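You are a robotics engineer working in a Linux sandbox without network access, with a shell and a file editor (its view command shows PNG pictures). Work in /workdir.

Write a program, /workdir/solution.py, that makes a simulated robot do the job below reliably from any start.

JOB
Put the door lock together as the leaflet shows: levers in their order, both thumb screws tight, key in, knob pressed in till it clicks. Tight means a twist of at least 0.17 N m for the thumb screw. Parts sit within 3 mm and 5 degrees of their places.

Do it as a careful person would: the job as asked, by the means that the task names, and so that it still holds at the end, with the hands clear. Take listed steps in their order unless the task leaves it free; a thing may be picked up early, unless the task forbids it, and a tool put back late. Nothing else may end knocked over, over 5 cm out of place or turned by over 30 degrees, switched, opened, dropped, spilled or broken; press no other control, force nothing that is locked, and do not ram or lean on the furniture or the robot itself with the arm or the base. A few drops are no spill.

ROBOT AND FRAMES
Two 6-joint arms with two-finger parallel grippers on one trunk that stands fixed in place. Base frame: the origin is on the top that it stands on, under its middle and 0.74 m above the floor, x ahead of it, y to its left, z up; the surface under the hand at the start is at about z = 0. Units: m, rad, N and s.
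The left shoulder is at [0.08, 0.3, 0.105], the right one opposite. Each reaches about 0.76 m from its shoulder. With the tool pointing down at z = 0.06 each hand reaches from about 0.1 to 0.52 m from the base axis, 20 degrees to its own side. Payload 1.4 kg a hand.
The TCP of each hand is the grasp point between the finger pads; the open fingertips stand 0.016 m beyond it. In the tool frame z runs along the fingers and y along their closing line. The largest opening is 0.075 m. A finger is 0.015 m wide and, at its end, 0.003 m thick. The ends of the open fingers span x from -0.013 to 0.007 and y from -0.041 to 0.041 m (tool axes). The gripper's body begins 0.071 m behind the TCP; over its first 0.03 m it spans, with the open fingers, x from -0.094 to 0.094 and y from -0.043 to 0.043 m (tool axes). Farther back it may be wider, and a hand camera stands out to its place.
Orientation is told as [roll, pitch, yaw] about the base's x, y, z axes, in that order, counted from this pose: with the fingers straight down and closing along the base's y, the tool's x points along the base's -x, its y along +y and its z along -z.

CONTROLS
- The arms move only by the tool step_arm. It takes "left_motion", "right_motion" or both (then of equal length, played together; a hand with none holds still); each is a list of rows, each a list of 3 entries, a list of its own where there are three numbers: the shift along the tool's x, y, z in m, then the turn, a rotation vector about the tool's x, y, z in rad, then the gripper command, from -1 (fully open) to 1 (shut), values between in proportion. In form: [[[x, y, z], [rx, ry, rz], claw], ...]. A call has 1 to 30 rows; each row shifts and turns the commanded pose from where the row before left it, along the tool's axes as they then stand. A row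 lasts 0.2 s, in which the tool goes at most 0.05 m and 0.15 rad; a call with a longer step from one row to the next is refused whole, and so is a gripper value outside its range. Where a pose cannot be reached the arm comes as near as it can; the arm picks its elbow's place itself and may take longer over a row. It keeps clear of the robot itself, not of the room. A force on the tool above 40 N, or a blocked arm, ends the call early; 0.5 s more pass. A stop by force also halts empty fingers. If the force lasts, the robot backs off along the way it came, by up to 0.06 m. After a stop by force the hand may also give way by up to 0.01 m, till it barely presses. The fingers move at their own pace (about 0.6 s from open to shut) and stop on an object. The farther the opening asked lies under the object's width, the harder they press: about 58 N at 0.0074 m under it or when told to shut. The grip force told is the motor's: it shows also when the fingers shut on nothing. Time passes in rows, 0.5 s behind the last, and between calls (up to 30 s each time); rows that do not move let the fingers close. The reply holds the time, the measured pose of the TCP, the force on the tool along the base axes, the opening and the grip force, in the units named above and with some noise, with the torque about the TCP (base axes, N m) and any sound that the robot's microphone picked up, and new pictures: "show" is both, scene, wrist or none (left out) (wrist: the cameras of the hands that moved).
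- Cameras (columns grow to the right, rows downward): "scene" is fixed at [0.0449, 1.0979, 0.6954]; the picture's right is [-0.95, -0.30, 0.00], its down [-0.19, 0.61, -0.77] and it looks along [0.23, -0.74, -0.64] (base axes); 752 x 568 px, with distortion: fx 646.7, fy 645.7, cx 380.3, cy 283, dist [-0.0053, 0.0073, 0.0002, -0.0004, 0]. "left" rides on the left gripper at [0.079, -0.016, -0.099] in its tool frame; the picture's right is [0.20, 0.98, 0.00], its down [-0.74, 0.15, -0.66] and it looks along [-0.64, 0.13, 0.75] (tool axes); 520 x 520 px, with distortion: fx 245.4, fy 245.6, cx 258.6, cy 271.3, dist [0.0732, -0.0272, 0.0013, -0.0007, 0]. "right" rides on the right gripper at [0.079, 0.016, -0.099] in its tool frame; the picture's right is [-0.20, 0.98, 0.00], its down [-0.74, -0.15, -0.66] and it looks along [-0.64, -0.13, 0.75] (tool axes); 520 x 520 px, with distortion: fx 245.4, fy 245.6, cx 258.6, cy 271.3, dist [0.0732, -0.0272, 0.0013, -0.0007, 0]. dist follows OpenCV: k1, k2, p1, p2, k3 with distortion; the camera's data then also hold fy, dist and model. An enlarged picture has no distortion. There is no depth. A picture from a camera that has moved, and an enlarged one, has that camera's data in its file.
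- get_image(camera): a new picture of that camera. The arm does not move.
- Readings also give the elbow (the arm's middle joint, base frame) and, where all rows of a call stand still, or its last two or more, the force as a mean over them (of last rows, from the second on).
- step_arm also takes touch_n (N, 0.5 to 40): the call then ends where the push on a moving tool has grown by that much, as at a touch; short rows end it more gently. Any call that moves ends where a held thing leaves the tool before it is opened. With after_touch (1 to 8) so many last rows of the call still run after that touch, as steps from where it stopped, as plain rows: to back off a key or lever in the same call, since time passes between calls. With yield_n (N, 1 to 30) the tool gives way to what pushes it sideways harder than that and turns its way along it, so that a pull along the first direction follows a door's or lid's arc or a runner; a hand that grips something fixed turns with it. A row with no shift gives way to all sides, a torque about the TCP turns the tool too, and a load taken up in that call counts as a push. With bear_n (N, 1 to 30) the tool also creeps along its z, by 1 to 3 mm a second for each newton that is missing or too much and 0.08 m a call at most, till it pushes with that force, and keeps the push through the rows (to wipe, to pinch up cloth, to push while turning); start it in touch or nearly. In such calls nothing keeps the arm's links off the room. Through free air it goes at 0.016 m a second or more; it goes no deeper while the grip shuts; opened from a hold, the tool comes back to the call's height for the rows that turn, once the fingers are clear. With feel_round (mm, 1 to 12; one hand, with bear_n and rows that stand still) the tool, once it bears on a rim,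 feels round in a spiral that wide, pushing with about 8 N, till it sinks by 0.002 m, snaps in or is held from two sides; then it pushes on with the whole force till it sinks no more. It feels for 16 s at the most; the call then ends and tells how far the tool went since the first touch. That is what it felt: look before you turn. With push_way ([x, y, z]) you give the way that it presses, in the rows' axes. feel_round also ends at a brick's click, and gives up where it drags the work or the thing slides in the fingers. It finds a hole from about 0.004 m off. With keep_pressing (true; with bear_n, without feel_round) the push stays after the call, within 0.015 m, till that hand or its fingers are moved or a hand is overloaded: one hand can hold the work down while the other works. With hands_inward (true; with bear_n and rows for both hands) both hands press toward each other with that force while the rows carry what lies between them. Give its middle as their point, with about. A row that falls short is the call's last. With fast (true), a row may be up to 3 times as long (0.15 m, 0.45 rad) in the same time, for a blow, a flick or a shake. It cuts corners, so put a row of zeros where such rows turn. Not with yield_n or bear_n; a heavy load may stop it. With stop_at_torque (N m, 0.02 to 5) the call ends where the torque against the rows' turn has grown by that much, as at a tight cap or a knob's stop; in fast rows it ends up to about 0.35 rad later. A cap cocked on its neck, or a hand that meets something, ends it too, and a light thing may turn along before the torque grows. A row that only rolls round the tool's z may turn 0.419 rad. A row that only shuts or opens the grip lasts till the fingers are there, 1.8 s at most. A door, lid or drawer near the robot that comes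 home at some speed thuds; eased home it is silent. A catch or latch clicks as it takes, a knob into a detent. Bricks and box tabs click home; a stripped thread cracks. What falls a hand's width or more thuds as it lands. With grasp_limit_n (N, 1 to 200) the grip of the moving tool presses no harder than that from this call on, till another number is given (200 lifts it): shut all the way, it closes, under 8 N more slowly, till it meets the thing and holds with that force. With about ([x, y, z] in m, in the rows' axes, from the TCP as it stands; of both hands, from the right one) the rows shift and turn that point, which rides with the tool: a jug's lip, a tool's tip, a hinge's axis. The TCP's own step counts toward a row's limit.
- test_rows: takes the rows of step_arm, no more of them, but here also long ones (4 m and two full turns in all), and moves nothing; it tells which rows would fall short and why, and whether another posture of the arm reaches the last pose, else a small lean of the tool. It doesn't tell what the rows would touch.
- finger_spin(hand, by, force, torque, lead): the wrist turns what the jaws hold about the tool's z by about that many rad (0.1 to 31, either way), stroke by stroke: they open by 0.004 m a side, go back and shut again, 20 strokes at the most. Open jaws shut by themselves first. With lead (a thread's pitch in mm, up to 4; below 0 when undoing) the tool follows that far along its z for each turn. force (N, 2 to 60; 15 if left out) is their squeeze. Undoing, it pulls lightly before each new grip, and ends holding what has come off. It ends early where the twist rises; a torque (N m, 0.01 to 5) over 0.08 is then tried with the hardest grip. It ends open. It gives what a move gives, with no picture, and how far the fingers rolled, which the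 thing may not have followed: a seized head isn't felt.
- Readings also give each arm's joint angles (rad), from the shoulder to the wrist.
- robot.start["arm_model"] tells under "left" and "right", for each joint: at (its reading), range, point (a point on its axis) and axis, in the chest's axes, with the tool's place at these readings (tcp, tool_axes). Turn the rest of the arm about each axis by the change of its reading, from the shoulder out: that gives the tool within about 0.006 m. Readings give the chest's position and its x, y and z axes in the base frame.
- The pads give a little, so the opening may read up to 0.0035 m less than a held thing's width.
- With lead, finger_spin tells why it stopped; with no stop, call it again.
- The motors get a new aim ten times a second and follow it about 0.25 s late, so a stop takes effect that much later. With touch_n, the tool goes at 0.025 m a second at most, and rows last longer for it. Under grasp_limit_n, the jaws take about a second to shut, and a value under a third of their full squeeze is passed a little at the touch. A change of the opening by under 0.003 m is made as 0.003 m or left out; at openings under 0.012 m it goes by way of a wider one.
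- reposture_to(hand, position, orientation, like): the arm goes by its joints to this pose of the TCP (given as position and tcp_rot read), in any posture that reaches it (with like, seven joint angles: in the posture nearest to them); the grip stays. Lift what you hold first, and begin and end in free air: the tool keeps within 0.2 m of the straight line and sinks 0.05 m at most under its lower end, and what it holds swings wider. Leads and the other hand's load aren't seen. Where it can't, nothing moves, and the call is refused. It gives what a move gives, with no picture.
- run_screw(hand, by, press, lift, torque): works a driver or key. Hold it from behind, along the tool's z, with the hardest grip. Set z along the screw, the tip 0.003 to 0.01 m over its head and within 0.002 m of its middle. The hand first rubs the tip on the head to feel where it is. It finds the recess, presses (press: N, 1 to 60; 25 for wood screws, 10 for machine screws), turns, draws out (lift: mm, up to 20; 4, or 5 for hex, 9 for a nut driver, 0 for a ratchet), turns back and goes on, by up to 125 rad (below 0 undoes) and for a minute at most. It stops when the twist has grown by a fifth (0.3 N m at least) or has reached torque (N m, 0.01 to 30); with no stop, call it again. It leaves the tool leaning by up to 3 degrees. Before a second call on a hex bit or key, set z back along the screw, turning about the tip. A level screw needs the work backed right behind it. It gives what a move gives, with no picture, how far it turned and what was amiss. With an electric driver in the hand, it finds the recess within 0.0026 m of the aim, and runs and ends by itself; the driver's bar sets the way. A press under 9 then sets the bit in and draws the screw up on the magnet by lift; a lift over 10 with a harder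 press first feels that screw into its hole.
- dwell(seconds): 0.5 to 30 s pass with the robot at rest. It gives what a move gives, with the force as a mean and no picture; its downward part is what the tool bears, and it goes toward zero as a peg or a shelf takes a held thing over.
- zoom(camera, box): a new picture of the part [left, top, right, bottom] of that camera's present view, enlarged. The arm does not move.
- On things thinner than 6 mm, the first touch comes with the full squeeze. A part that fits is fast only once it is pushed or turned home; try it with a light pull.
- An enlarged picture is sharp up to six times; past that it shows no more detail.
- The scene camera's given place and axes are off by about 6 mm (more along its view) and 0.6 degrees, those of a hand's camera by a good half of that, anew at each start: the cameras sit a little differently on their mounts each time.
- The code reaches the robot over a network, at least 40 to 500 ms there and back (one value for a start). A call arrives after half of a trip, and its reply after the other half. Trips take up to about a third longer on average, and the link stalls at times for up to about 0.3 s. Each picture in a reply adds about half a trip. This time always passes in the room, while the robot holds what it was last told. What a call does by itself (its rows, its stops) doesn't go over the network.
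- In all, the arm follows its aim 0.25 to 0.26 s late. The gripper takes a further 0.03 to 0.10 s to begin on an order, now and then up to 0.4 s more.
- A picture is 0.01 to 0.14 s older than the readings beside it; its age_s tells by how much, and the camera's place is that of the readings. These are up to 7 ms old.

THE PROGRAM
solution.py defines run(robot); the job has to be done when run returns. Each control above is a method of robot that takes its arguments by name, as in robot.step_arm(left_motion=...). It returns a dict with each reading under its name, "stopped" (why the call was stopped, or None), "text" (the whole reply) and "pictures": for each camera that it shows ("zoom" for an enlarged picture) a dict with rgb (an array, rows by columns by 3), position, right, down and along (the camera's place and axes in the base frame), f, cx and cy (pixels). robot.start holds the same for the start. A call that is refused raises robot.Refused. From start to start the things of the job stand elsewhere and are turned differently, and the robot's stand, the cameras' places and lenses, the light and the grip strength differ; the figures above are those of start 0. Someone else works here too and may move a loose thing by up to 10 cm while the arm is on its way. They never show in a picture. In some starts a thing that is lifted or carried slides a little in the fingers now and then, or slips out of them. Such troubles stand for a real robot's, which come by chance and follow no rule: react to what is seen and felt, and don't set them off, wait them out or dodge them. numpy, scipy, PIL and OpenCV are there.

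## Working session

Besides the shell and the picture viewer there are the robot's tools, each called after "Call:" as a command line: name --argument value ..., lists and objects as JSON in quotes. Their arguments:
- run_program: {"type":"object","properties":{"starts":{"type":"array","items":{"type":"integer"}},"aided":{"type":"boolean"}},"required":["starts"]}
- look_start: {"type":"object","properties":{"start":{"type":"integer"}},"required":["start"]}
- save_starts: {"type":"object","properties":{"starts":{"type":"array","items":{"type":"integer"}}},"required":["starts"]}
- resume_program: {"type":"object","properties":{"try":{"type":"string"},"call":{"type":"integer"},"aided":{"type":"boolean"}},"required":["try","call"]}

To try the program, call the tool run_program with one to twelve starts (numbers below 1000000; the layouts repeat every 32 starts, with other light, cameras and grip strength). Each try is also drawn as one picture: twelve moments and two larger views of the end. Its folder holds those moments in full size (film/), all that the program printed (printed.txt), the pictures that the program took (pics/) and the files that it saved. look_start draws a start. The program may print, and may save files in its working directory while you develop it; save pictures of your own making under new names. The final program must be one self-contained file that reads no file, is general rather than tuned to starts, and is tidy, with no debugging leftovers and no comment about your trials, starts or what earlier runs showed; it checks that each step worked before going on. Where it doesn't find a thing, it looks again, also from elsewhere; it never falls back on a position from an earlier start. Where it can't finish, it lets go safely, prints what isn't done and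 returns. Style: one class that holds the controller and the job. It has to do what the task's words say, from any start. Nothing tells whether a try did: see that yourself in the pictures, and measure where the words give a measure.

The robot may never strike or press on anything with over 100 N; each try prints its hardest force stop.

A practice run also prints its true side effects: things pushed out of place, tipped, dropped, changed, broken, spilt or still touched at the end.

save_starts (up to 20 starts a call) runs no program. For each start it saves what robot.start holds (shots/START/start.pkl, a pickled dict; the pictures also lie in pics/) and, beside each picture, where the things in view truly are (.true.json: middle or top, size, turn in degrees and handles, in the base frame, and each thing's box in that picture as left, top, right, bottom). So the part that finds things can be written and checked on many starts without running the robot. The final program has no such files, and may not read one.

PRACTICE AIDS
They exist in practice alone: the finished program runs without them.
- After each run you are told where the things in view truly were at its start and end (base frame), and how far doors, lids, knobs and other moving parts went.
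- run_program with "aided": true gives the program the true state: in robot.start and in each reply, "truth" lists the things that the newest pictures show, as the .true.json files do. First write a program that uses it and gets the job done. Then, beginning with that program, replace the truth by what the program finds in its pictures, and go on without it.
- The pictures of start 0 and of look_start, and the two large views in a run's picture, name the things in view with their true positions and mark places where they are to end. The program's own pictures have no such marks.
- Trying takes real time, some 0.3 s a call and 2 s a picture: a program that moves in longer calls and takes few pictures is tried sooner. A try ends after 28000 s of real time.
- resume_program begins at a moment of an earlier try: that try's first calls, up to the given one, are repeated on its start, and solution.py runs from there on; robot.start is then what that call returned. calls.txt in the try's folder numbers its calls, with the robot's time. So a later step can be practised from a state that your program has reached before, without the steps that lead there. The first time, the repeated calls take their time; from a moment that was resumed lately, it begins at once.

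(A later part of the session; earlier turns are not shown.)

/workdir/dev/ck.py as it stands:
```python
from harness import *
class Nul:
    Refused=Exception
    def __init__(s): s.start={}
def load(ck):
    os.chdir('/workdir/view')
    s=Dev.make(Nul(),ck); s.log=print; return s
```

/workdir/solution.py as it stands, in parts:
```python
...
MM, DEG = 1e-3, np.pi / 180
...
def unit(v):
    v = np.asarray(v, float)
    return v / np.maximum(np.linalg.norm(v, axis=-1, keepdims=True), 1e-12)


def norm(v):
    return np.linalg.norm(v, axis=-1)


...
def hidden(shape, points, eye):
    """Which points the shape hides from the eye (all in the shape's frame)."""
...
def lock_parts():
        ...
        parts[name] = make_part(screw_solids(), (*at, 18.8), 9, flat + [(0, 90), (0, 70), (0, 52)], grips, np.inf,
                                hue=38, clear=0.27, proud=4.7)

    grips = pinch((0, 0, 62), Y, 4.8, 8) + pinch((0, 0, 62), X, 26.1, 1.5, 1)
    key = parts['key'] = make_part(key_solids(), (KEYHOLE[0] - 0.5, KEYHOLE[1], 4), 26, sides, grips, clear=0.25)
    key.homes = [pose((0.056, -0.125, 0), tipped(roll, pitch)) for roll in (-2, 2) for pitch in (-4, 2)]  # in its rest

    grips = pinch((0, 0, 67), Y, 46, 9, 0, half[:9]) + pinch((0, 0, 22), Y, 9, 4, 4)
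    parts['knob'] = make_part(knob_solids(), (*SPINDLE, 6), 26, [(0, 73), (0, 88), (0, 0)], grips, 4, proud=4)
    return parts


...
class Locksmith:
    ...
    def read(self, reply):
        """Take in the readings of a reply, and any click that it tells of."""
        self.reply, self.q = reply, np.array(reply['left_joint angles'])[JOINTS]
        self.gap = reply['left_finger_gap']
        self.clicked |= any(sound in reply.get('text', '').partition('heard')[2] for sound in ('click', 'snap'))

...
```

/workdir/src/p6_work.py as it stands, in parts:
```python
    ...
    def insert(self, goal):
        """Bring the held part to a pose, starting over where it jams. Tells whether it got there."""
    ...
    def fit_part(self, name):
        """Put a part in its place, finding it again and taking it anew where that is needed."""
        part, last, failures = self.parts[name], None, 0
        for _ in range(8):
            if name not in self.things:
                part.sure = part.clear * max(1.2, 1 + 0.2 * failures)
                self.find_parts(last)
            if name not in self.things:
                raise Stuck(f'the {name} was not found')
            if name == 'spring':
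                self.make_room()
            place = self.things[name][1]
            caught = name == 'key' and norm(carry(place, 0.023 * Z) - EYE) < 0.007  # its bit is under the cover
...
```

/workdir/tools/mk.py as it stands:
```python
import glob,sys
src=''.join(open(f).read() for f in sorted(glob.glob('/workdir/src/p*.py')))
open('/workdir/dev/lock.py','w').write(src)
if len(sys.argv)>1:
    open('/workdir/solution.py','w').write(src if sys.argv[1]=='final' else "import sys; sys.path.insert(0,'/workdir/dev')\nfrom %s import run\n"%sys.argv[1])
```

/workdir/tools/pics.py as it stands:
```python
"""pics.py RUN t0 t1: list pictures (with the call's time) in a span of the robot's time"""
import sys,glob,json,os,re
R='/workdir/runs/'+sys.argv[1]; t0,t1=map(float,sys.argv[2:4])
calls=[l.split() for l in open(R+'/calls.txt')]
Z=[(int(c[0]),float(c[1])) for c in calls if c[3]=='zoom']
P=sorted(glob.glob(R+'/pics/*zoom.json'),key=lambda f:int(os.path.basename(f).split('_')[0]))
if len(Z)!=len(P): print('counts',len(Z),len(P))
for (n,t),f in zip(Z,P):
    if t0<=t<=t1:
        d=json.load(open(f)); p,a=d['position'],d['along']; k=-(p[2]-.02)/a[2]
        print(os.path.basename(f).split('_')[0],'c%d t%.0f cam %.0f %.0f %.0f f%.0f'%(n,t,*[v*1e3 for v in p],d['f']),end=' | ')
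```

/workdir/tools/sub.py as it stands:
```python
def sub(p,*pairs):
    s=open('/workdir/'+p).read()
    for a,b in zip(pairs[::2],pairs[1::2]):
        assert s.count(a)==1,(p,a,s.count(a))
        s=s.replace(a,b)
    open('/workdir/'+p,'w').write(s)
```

View /workdir/view/m.jpg

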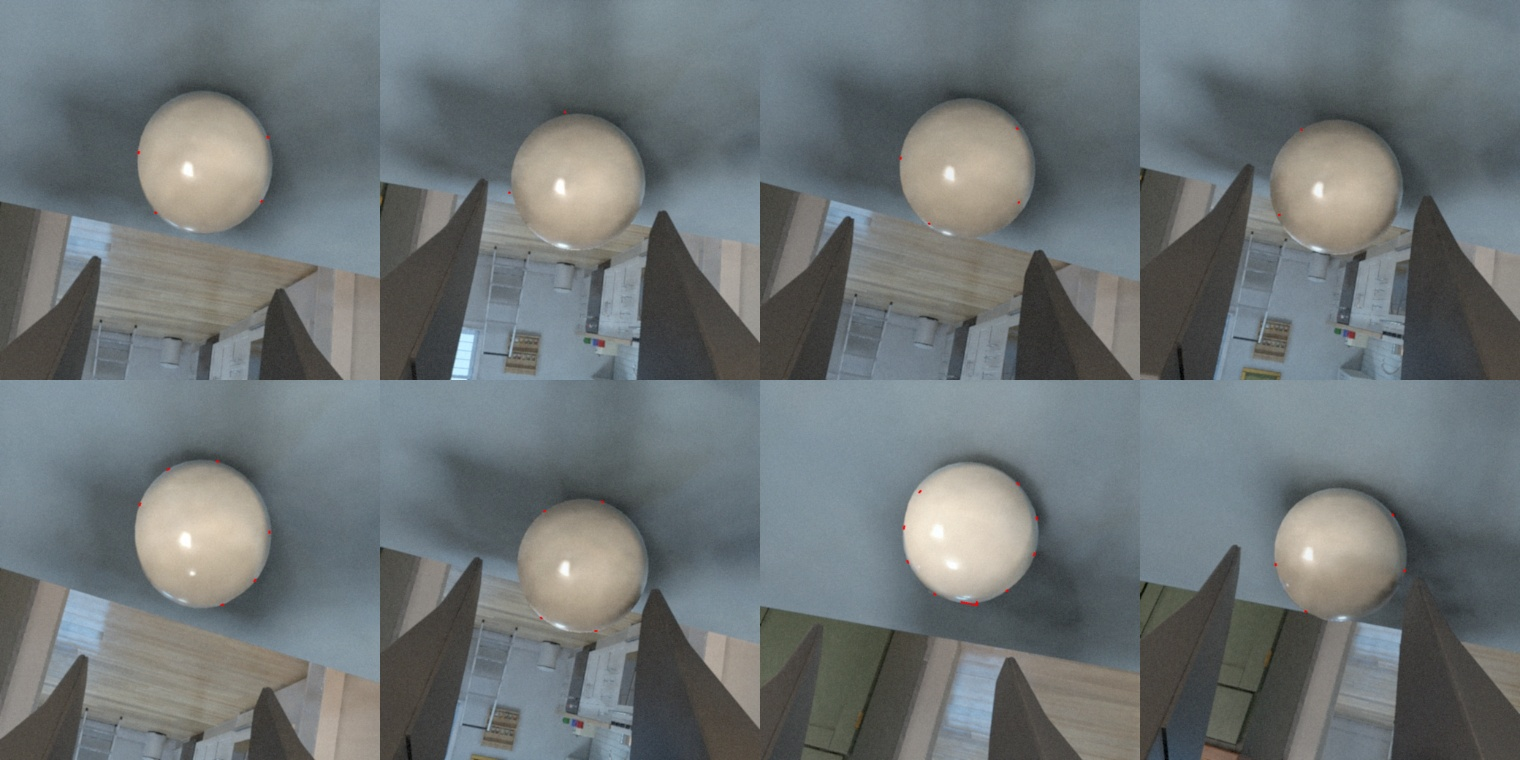

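```bash
cd /workdir && cat src/p1*.py; grep -n "^def outline" -A32 src/p3*.py | cut -d- -f2-
```

```text
# ---------------------------------------------------------------- shapes, drawn in mm

def rect(x0, x1, y0, y1):
    return [(x0, y0), (x1, y0), (x1, y1), (x0, y1)]


def prism(ring, z0, z1, cut=False, top=None):
    """An upright solid over a ring of corners; `top` is the ring at z1 if it tapers."""
    low, high = np.c_[ring, np.full(len(ring), z0)], np.c_[ring if top is None else top, np.full(len(ring), z1)]
    return NS(kind='prism', low=low * 1.0, high=high * 1.0, cut=cut, hull=np.vstack([low, high]))


def lathe(profile, at=(0, 0), cut=False):
    """An upright round solid from its (radius, height) profile, listed from the bottom up."""
    profile = np.array(profile, float)
    hull = [(at[0] + s * r, at[1] + s * r, z) for r, z in profile for s in (-1, 1)]
    return NS(kind='lathe', profile=profile, at=np.array([*at, 0.0]), cut=cut, hull=np.array(hull))


def wire(line, radius):
    """A round wire along closely spaced points."""
    return NS(kind='wire', line=line, radius=radius, cut=False, hull=np.vstack([line - radius, line + radius]))


def post(x, y, a, b, z0, z1, z2, chamfer):
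    body, tip = (rect(x - a + c, x + a - c, y - b + c, y + b - c) for c in (0, chamfer))
    return [prism(body, z0, z1), prism(body, z1, z2, top=tip)]


def within(solid, p):
    if solid.kind == 'wire':
        return cKDTree(solid.line).query(p, distance_upper_bound=solid.radius)[0] < solid.radius
    if solid.kind == 'lathe':
        r, z = solid.profile.T
        return norm((p - solid.at)[:, :2]) < np.interp(p[:, 2], z + 1e-6 * np.arange(len(z)), r, left=-1, right=-1)
    x, y, z = p.T
    t = (z - solid.low[0, 2]) / (solid.high[0, 2] - solid.low[0, 2])
    corners = [low[:2, None] + t * (high - low)[:2, None] for low, high in zip(solid.low, solid.high)]
    odd = np.zeros(len(p), bool)
    for (ax, ay), (bx, by) in zip(corners, corners[1:] + corners[:1]):
        odd ^= ((ay > y) != (by > y)) & (((x - ax) * (by - ay) - (y - ay) * (bx - ax)) * (by - ay) < 0)
    return odd & (t > 0) & (t < 1)


def filled(solids, points):
    out = np.zeros(len(points), bool)
    for solid in solids:
        near = np.flatnonzero(((points > solid.hull.min(0)) & (points < solid.hull.max(0))).all(1))
        out[near[within(solid, points[near])]] = not solid.cut
    return out


def along(a, b, pitch):
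    n = max(1, round(norm(b - a) / pitch))
    return a + np.outer((np.arange(n) + 0.5) / n, b - a)


def solid_edges(solid, pitch):
    """Samples of a solid's edges (point, direction) and of its round sides (centre, axis, radius, slope)."""
    edges, sides = [], []
    if solid.kind == 'prism':
        ways = unit(np.roll(solid.low, -1, 0) - solid.low)
        sharp = np.sum(ways * np.roll(ways, 1, 0), 1) < 0.8
        lines = [pair for ring in (solid.low, solid.high) for pair in zip(ring, np.roll(ring, -1, 0))]
        for a, b in lines + list(zip(solid.low[sharp], solid.high[sharp])):
            edges += [(*p, *unit(b - a)) for p in along(a, b, pitch)]
    elif solid.kind == 'lathe':
        line = np.vstack([(0, solid.profile[0, 1]), solid.profile, (0, solid.profile[-1, 1])])
        ways = unit(np.diff(line, axis=0))
        for (r, z), before, after in zip(solid.profile, ways, ways[1:]):
            if before @ after < 0.8:
                for a in np.linspace(0, 2 * np.pi, max(12, int(2 * np.pi * r / pitch)), endpoint=False):
                    edges.append((*solid.at + (r * np.cos(a), r * np.sin(a), z), -np.sin(a), np.cos(a), 0))
        for a, b, way in zip(solid.profile, solid.profile[1:], ways[1:]):
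            if way[1] > 0.1 and not solid.cut:
                sides += [(*solid.at + z * Z, *Z, r, -way[0] / way[1]) for r, z in along(a, b, pitch)]
    else:
        every = max(1, round(pitch / norm(solid.line[1] - solid.line[0])))
        sides = [(*p, *way, solid.radius, 0) for p, way in zip(solid.line, unit(np.gradient(solid.line, axis=0)))][::every]
    return np.reshape(edges, (-1, 6)), np.reshape(sides, (-1, 8))


def build(solids, pitch=1.2, cell=0.5):
    """A shape (m): its edges and round sides for finding it, its filling and skin for sight and clearance."""
    edges, sides = (np.vstack(each) for each in zip(*(solid_edges(s, pitch) for s in solids)))
    across = unit(np.cross(edges[:, 3:], (0.37, 0.53, 0.76)))
    angles = np.linspace(0, 2 * np.pi, 24, endpoint=False)[:, None, None]
    ring = np.cos(angles) * across + np.sin(angles) * np.cross(edges[:, 3:], across)
    share = filled(solids, (edges[:, :3] + 0.2 * ring).reshape(-1, 3)).reshape(24, -1).sum(0)
    edges = edges[(share > 1) & (share < 23) & (np.abs(share - 12) > 1)]
    hull = np.vstack([s.hull for s in solids if not s.cut])
    low, high = hull.min(0), hull.max(0)
    shape = NS(edge=edges[:, :3] * MM, way=edges[:, 3:], centre=sides[:, :3] * MM, axis=sides[:, 3:6],
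               radius=sides[:, 6] * MM, slope=sides[:, 7], low=low * MM, high=high * MM, cell=cell * MM,
               middle=(low + high) / 2 * MM, size=norm(high - low) * MM, core=None, members=())
    if cell:
        corner = low - 1.13 * cell
        grid = np.zeros(np.ceil((high - corner) / cell + 1).astype(int), bool)
        for solid in solids:
            first, last = (np.clip((v - corner) / cell, 0, np.array(grid.shape) - 1).astype(int)
                           for v in (solid.hull.min(0), solid.hull.max(0)))
            for k in range(first[2], last[2] + 1):
                cells = np.mgrid[first[0]:last[0] + 1, first[1]:last[1] + 1, k:k + 1].reshape(3, -1).T
                grid[tuple(cells[within(solid, corner + (cells + 0.5) * cell)].T)] = not solid.cut
        shape.corner, shape.core = corner * MM, ndimage.binary_erosion(grid)
        skin = (corner + (np.argwhere(grid & ~shape.core) + 0.5) * cell) * MM
        shape.tree, shape.skin = cKDTree(thinned(skin, MM)), thinned(skin, 3 * MM)
    return shape


def thinned(points, spacing):
    cells = np.floor((points - points.min(0)) / spacing).astype(np.int64)
    return points[np.unique(cells @ (1, 1 << 20, 1 << 40), return_index=True)[1]]


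def block(x0, x1, y0, y1, z0, z1):
    return build([prism(rect(x0, x1, y0, y1), z0, z1)], pitch=3, cell=0)


def joined(members, middle, size):
    """One shape out of several (shape, pose), for finding them together."""
    return NS(members=members, middle=middle, size=size)


def in_core(shape, cells):
    return shape.core.ravel()[np.ravel_multi_index(cells.astype(np.int32).T, shape.core.shape, mode='clip')]


def distance(shape, points, most):
    """How far the points lie from the shape, up to a limit."""
    out = norm(np.maximum(np.maximum(shape.low - points, points - shape.high), 0))
    near = out < most
    if shape.core is not None and near.any():
        outside = ~in_core(shape, (points[near] - shape.corner) / shape.cell)
        out[near] = np.minimum(shape.tree.query(points[near], distance_upper_bound=most)[0] - shape.cell / 2, most) * outside
    return np.minimum(out, most)


def hidden(shape, points, eye):
    """Which points the shape hides from the eye (all in the shape's frame)."""
    rays = unit(eye - points) + 1e-12
    a, b = (shape.low - points) / rays, (shape.high - points) / rays
    first, leave = np.minimum(a, b).max(1), np.minimum(np.maximum(a, b).min(1), norm(eye - points))
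    enter = np.maximum(first, 0.5 * MM)
    if shape.core is None:
        return (leave > enter + MM) & ((first > -MM / 2) | (shape.high[2] > 0))  # what seems sunk in the board lies on it
    out, live = np.zeros(len(points), bool), np.flatnonzero(leave > enter)
    start = ((points + rays * np.minimum(enter, 1)[:, None] - shape.corner) / shape.cell).astype(np.float32)
    rays, left, steps = rays.astype(np.float32), (leave - enter) / shape.cell, np.arange(0, 36, 1.5, dtype=np.float32)
    while len(live):
        out[live] = in_core(shape, start[live, None] + rays[live, None] * steps[:, None]).any(0)
        steps = steps + 36
        live = live[~out[live] & (left[live] > steps[0])]
    return out


def in_sight(points, eye, things):
    """Which points none of the things (shape, pose) hides."""
    out = np.ones(len(points), bool)
    if len(points):
        way = unit(points.mean(0) - eye)
        cone = np.arccos(np.clip(unit(points - eye) @ way, -1, 1).min())
    for shape, place in things:
        middle = carry(place, shape.middle) - eye
        if out.any() and np.arccos(min(unit(middle) @ way, 1)) < cone + 2 * np.arctan(shape.size / 2 / norm(middle)):
            out[out] = ~hidden(shape, carry(inv(place), points[out]), carry(inv(place), eye))
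    return out


def outline(shape, place, eye, others=(), most=None):
    """The shape's edge points that the eye sees, with the normals of their planes of sight, in the outer frame."""
    if shape.members:
        each = [(member, place @ where) for member, where in shape.members]
        found = [outline(*it, eye, [*others, *each[:i], *each[i + 1:]], most) for i, it in enumerate(each)]
        return tuple(np.vstack(v) for v in zip(*found))
    e = carry(inv(place), eye)
    every = 1 + (len(shape.edge) + 2 * len(shape.radius)) // most if most else 1
    points = shape.edge[::every]
    normals = np.cross(unit(points - e), shape.way[::every])
    keep = norm(normals) > 0.25
    points, normals = points[keep], unit(normals[keep])
    if len(shape.radius):
        centre, axis, radius, slope = (v[::every] for v in (shape.centre, shape.axis, shape.radius, shape.slope))
        height = np.sum((e - centre) * axis, 1)
        out = e - centre - height[:, None] * axis
        cos = ((radius - slope * height) / np.maximum(norm(out), 1e-9))[:, None]
        keep = np.abs(cos[:, 0]) < 0.97
        aside = np.sqrt(1 - np.minimum(cos ** 2, 1)) * np.cross(axis, unit(out))
        for side in (cos * unit(out) + aside, cos * unit(out) - aside):
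            points = np.vstack([points, (centre + radius[:, None] * side)[keep]])
            normals = np.vstack([normals, unit(side + slope[:, None] * axis)[keep]])
    keep = ~hidden(shape, points, e)
    points, normals = carry(place, points[keep]), normals[keep] @ place[:3, :3].T
    keep = in_sight(points, eye, others)
    return points[keep], normals[keep]
```

```bash
cd /workdir && rm -rf src_v3 && cp -r src src_v3 && python - <<'EOF'
import sys,glob; sys.path.insert(0,'tools')
from sub import sub
p1,p2=glob.glob('src/p1*.py')[0],glob.glob('src/p2*.py')[0]
sub(p1,'''size=norm(high - low) * MM, core=None, members=())
''','''size=norm(high - low) * MM, core=None, ball=None, members=())
''',
'''def outline(shape, place, eye, others=(), most=None):
''','''def ball_outline(centre, radii, eye):
    """Points and normals along the outline of a flattened ball."""
    e, angles = (eye - centre) / radii, np.linspace(0, 2 * np.pi, 100, endpoint=False)[:, None]
    across = unit(np.cross(e, X))
    ring = e / (e @ e) + np.sqrt(max(1 - 1 / (e @ e), 0)) * (np.cos(angles) * across + np.sin(angles) * np.cross(unit(e), across))
    return centre + ring * radii, unit(ring / radii)


def outline(shape, place, eye, others=(), most=None):
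''',
'''    keep = ~hidden(shape, points, e)
''','''    if shape.ball and unit(e - shape.ball[0])[2] > 0.91:  # seen end on, its round sides give hardly any points
        points, normals = (np.vstack(each) for each in zip((points, normals), ball_outline(*shape.ball, e)))
    keep = ~hidden(shape, points, e)
''')
sub(p2,'''grips, 4, proud=4)
''','''grips, 4, proud=4)
    parts['knob'].shape.ball = 67 * MM * Z, np.array((23, 23, 17.7)) * MM
''')
sub('src/p6_work.py','''        for _ in range(8):
            if name not in self.things:''','''        for _ in range(10):
            if name not in self.things:''')
EOF
python tools/mk.py final; awk 'length>130' solution.py; python tools/t_ball.py
```

```text
950 0.62 n112 [423.  739.2  29.5] 955 0.54 n106 [-1.3  1.1  0.7] loose 0.53 [-1.3  1.   0.7]
966 0.57 n112 [421.8 740.   30.9] 971 0.57 n112 [ 0.2 -0.6 -0.6] loose 0.57 [ 0.2 -0.5 -0.6]
1091 0.64 n118 [423.6 738.8  30.4] 1096 0.56 n112 [-1.7  1.1 -0.5] loose 0.56 [-1.7  1.2 -0.5]
1556 0.45 n45 [388.5 747.2  30.9] 1560 0.45 n112 [ 1.3 -1.6 -0.6] loose 0.45 [ 1.3 -1.5 -0.6]
```

View /workdir/view/m.jpg

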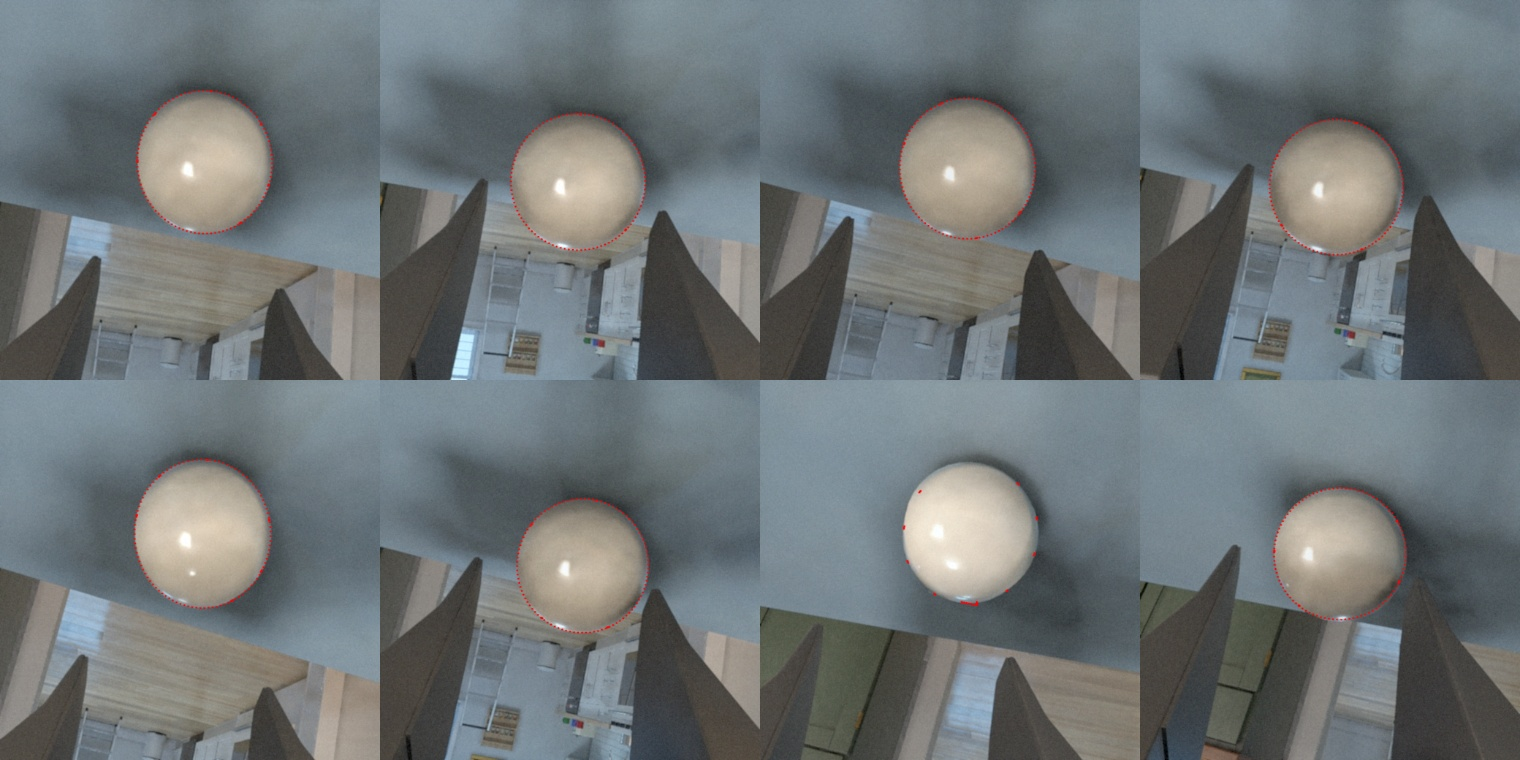

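```bash
cd /workdir && grep -n "NS(edge\|def finger_shape" -A3 solution.py | head -14; cat tools/t_far.py | head -30; ls tools; python tools/inside.py 050_start181 050_start191 050_start209 050_start222 050_start225 050_start179
```

```text
183:    shape = NS(edge=edges[:, :3] * MM, way=edges[:, 3:], centre=sides[:, :3] * MM, axis=sides[:, 3:6],
184-               radius=sides[:, 6] * MM, slope=sides[:, 7], low=low * MM, high=high * MM, cell=cell * MM,
185-               middle=(low + high) / 2 * MM, size=norm(high - low) * MM, core=None, ball=None, members=())
186-    if cell:
--
405:def finger_shape(side):
406-    rings = [rect(x0, x1, side * y0, side * y1) for _, x0, x1, y0, y1 in FINGER]
407-    shape = build([prism(rings[i + 1], FINGER[i + 1, 0], FINGER[i, 0], top=rings[i]) for i in range(4)], cell=0.8)
408-    plain = shape.edge[:, 2] > -36 * MM
import sys; sys.path.insert(0,'/workdir/dev')
from ck import *
s=load('/workdir/'+sys.argv[1]); s.keep=lambda *a:0; s.allowed=lambda p:True
print('foot',s.foot[:3,3]*1e3, 'stand',pp(s.stand),'leaflet',pp(s.bounds[-1][1]))
K=s.parts['knob']
def lying(ball,heading):
    R=turn(Z*heading*DEG)@tipped(0,-73)   # spindle points along heading
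    p=pose((0,0,0),R); c=carry(p,(0,0,.067)); low=carry(p,K.shape.skin)[:,2].min()
    b=carry(s.stand,(*ball,0)); return pose((b[0]-c[0],b[1]-c[1],TABLE-low))@p
for ball in [(.41,.74),(.368,.76),(.3,.8),(.2,.82),(.35,.82),(.4,.82),(.3,.87)]:
  for h in (180,90,0,270):
    s.note('knob',lying(ball,h)); print(ball,h,'r %.3f'%norm((carry(s.things['knob'][1],(0,0,.067))-s.foot[:3,3])[:2]),end=' ')
    s.plan('knob',0)
__pycache__
c1.py
c2.py
c3.py
c4.py
c5.py
c6.py
c7.py
far.py
g_case.py
g_case2.py
g_finger.py
g_fix.py
g_key.py
g_lev.py
g_parts.py
inside.py
leaf.py
lg.sh
meas.py
mk.py
mont.py
parts.py
pics.py
pm.py
seg.sh
showlog.py
sm.sh
sub.py
summ.py
t1.py
t2.py
t3.py
t4.py
t5.py
t6.py
t_ab.py
t_ball.py
t_bias.py
t_blob.py
t_body.py
t_body2.py
t_case.py
t_desc.py
t_far.py
t_id.py
t_idp.py
t_key.py
t_leaf.py
t_one.py
t_plan.py
t_roll.py
t_scr.py
t_self.py
t_show.py
t_sp.py
t_spring.py
t_stretch.py
050_start181 [0.347 0.254] ['538']
050_start191 [0.339 0.248] ['552']
050_start209 [0.333 0.248] ['535']
050_start222 [0.337 0.246] ['584']
050_start225 [0.384 0.253] ['798']
050_start179 [0.381 0.419] []
```

View /workdir/view/m.jpg

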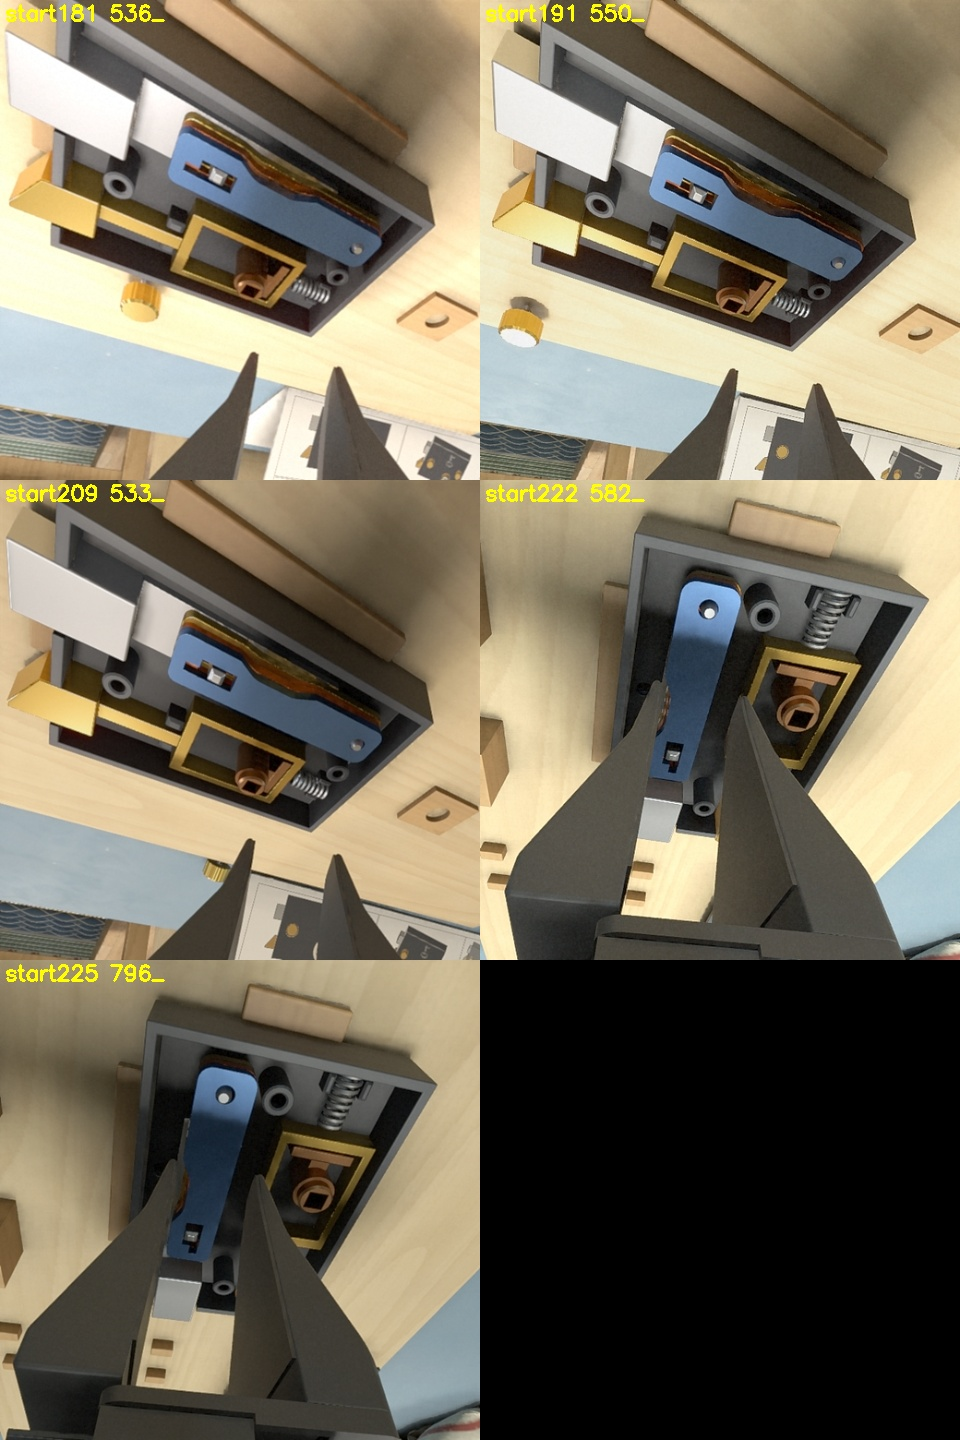

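```bash
cd /workdir; python tools/pics.py 050_start225 380 1500 | tr '|' '\n' | awk 'NR%7==0{printf "%s t%s (%s %s %s) | ",$1,substr($3,2),$5,$6,$7}' | cut -c1-2500; echo; timeout 400 python tools/meas.py 050_start225 0.38 "latch bolt,spring" 200 240 280 320 360 400 440 480 520 560 600 640 680 720 760 796 | cut -c1-170
```

```text
184 t406 (405 127 163) | 204 t428 (406 128 168) | 224 t450 (405 129 169) | 243 t472 (407 129 168) | 263 t494 (405 127 186) | 280 t517 (403 127 169) | 298 t538 (403 128 168) | 315 t558 (404 128 170) | 335 t581 (406 128 154) | 353 t605 (405 127 160) | 370 t628 (407 127 152) | 388 t651 (407 127 156) | 409 t676 (278 228 177) | 432 t718 (320 252 162) | 451 t741 (325 254 145) | 476 t788 (410 204 154) | 492 t807 (406 202 146) | 511 t834 (495 412 151) | 556 t926 (261 163 163) | 570 t946 (252 169 150) | 595 t974 (259 166 130) | 621 t1019 (351 352 178) | 637 t1041 (343 354 162) | 657 t1069 (248 201 179) | 679 t1105 (344 354 168) | 694 t1126 (347 354 164) | 717 t1151 (296 153 186) | 743 t1195 (196 -18 237) | 764 t1235 (344 357 167) | 781 t1258 (347 356 160) | 798 t1283 (494 -14 208) | 826 t1337 (394 194 165) | 842 t1361 (394 194 172) | 860 t1385 (389 194 169) | 877 t1407 (391 194 164) | 904 t1460 (383 220 182) | 920 t1481 (379 218 166) | 

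202 case 0.37 latch bolt 0.14 [-1.4  5.   0.5] [-0.6  0.8 -2. ]; spring 0.48 [ -1.4 -10.5   0.3] [-0.  -0.6  5.3]
241 case 0.38 latch bolt 0.15 [-1.4  4.9 -1. ] [-0.2  0.2 -4. ]; spring 0.47 [  1.5 -11.5   0.1] [ 0.  -0.4  5.3]
280 case 0.37 latch bolt 0.15 [-3.6  1.7 -0.1] [ 0.9 -0.4  0.5]; spring 0.56 [-4.5 -9.9  0.8] [-0.1 -0.1  5.5]
322 case 0.38 latch bolt 0.14 [-3.   1.9 -0.3] [ 0.3 -1.  -1.1]; spring 0.51 [ -3.2 -11.    0.6] [-0.1 -0.3  5.7]
361 case 0.38 latch bolt 0.18 [-1.9  0.6 -0.8] [-0.5 -1.3 -1.5]; spring 0.43 [  7.7 -11.1  -0.5] [0.1 0.2 4.1]
400 case 0.35 latch bolt 0.21 [-0.4 -0.2 -0.9] [-1.5  0.6 -0.2]; spring 0.39 [-7.3 -9.6  1.1] [-0.1 -0.2  3.7]
440 case 0.56 latch bolt 0.59 [0.4 0.4 0.4] [0.6 0.4 0.3]; spring 0.21 [2.7 0.6 0.1] [-0.  -0.2 -2. ]
480 case 0.60 latch bolt 0.72 [ 0.4  0.5 -0. ] [ 1.2  0.7 -0.2]; spring 0.19 [ 1.1  0.1 -0.2] [ 0.   0.5 -0.3]
528 case 0.50 latch bolt 0.62 [-0.7  0.7  0.7] [ 0.6 -0.5 -0.9]; spring 0.75 [-0.   0.4  0.2] [ 0.  -0.   0.1]
560 case 0.36 latch bolt 0.23 [0.5 3.1 0.4] [ 0.4  0.1 -1.5]; spring 0.40 [-0.9  1.5  0.1] [ 0.  -0.4  2.5]
600 case 0.45 latch bolt 0.49 [0.2 0.8 0. ] [ 0.3 -0.1 -0. ]; spring 0.26 [-0.3 -0.2 -0.1] [ 0.   0.4 -1. ]
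640 case 0.33 latch bolt 0.29 [ 0.2  0.4 -0.1] [-0.2  0.2 -0.2]; spring 0.43 [-1.3 -0.7  0.3] [-0.   0.1 -1.4]
680 case 0.34 latch bolt 0.30 [ 0.4  0.6 -0.2] [-0.2  0.1 -0.1]; spring 0.52 [-2.7 11.3  1.5] [ 0.2  0.  -0.3]
722 case 0.00 latch bolt 0.00 [0. 0. 0.] [0. 0. 0.]; spring 0.00 [0. 0. 0.] [0. 0. 0.]
760 case 0.27 latch bolt 0.30 [ 0.7  0.7 -0.5] [-0.  -0.  -0.1]; spring 0.44 [-2.7 -0.4  0.1] [ 0.   0.3 -0.8]
796 case 0.40 latch bolt 0.33 [0.2 0.  0.1] [-0.3  0.2 -0.5]; spring 0.45 [-0.9  0.3 -0.5] [ 0.   0.1 -0.4]
```

```bash
cd /workdir && python tools/mk.py final && cp solution.py dev/final_v4.py && cp -r src dev/src_v4 2>/dev/null; wc -l solution.py; python -c "import ast;ast.parse(open('solution.py').read())"; diff dev/final_v3.py solution.py | head -120
```

```text
2060 solution.py
185c185
<                middle=(low + high) / 2 * MM, size=norm(high - low) * MM, core=None, members=())
---
>                middle=(low + high) / 2 * MM, size=norm(high - low) * MM, core=None, ball=None, members=())
259a260,267
> def ball_outline(centre, radii, eye):
>     """Points and normals along the outline of a flattened ball."""
>     e, angles = (eye - centre) / radii, np.linspace(0, 2 * np.pi, 100, endpoint=False)[:, None]
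>     across = unit(np.cross(e, X))
>     ring = e / (e @ e) + np.sqrt(max(1 - 1 / (e @ e), 0)) * (np.cos(angles) * across + np.sin(angles) * np.cross(unit(e), across))
>     return centre + ring * radii, unit(ring / radii)
> 
> 
281a290,291
>     if shape.ball and unit(e - shape.ball[0])[2] > 0.91:  # seen end on, its round sides give hardly any points
>         points, normals = (np.vstack(each) for each in zip((points, normals), ball_outline(*shape.ball, e)))
492a503
>     parts['knob'].shape.ball = 67 * MM * Z, np.array((23, 23, 17.7)) * MM
1906c1917
<         for _ in range(8):
---
>         for _ in range(10):
```

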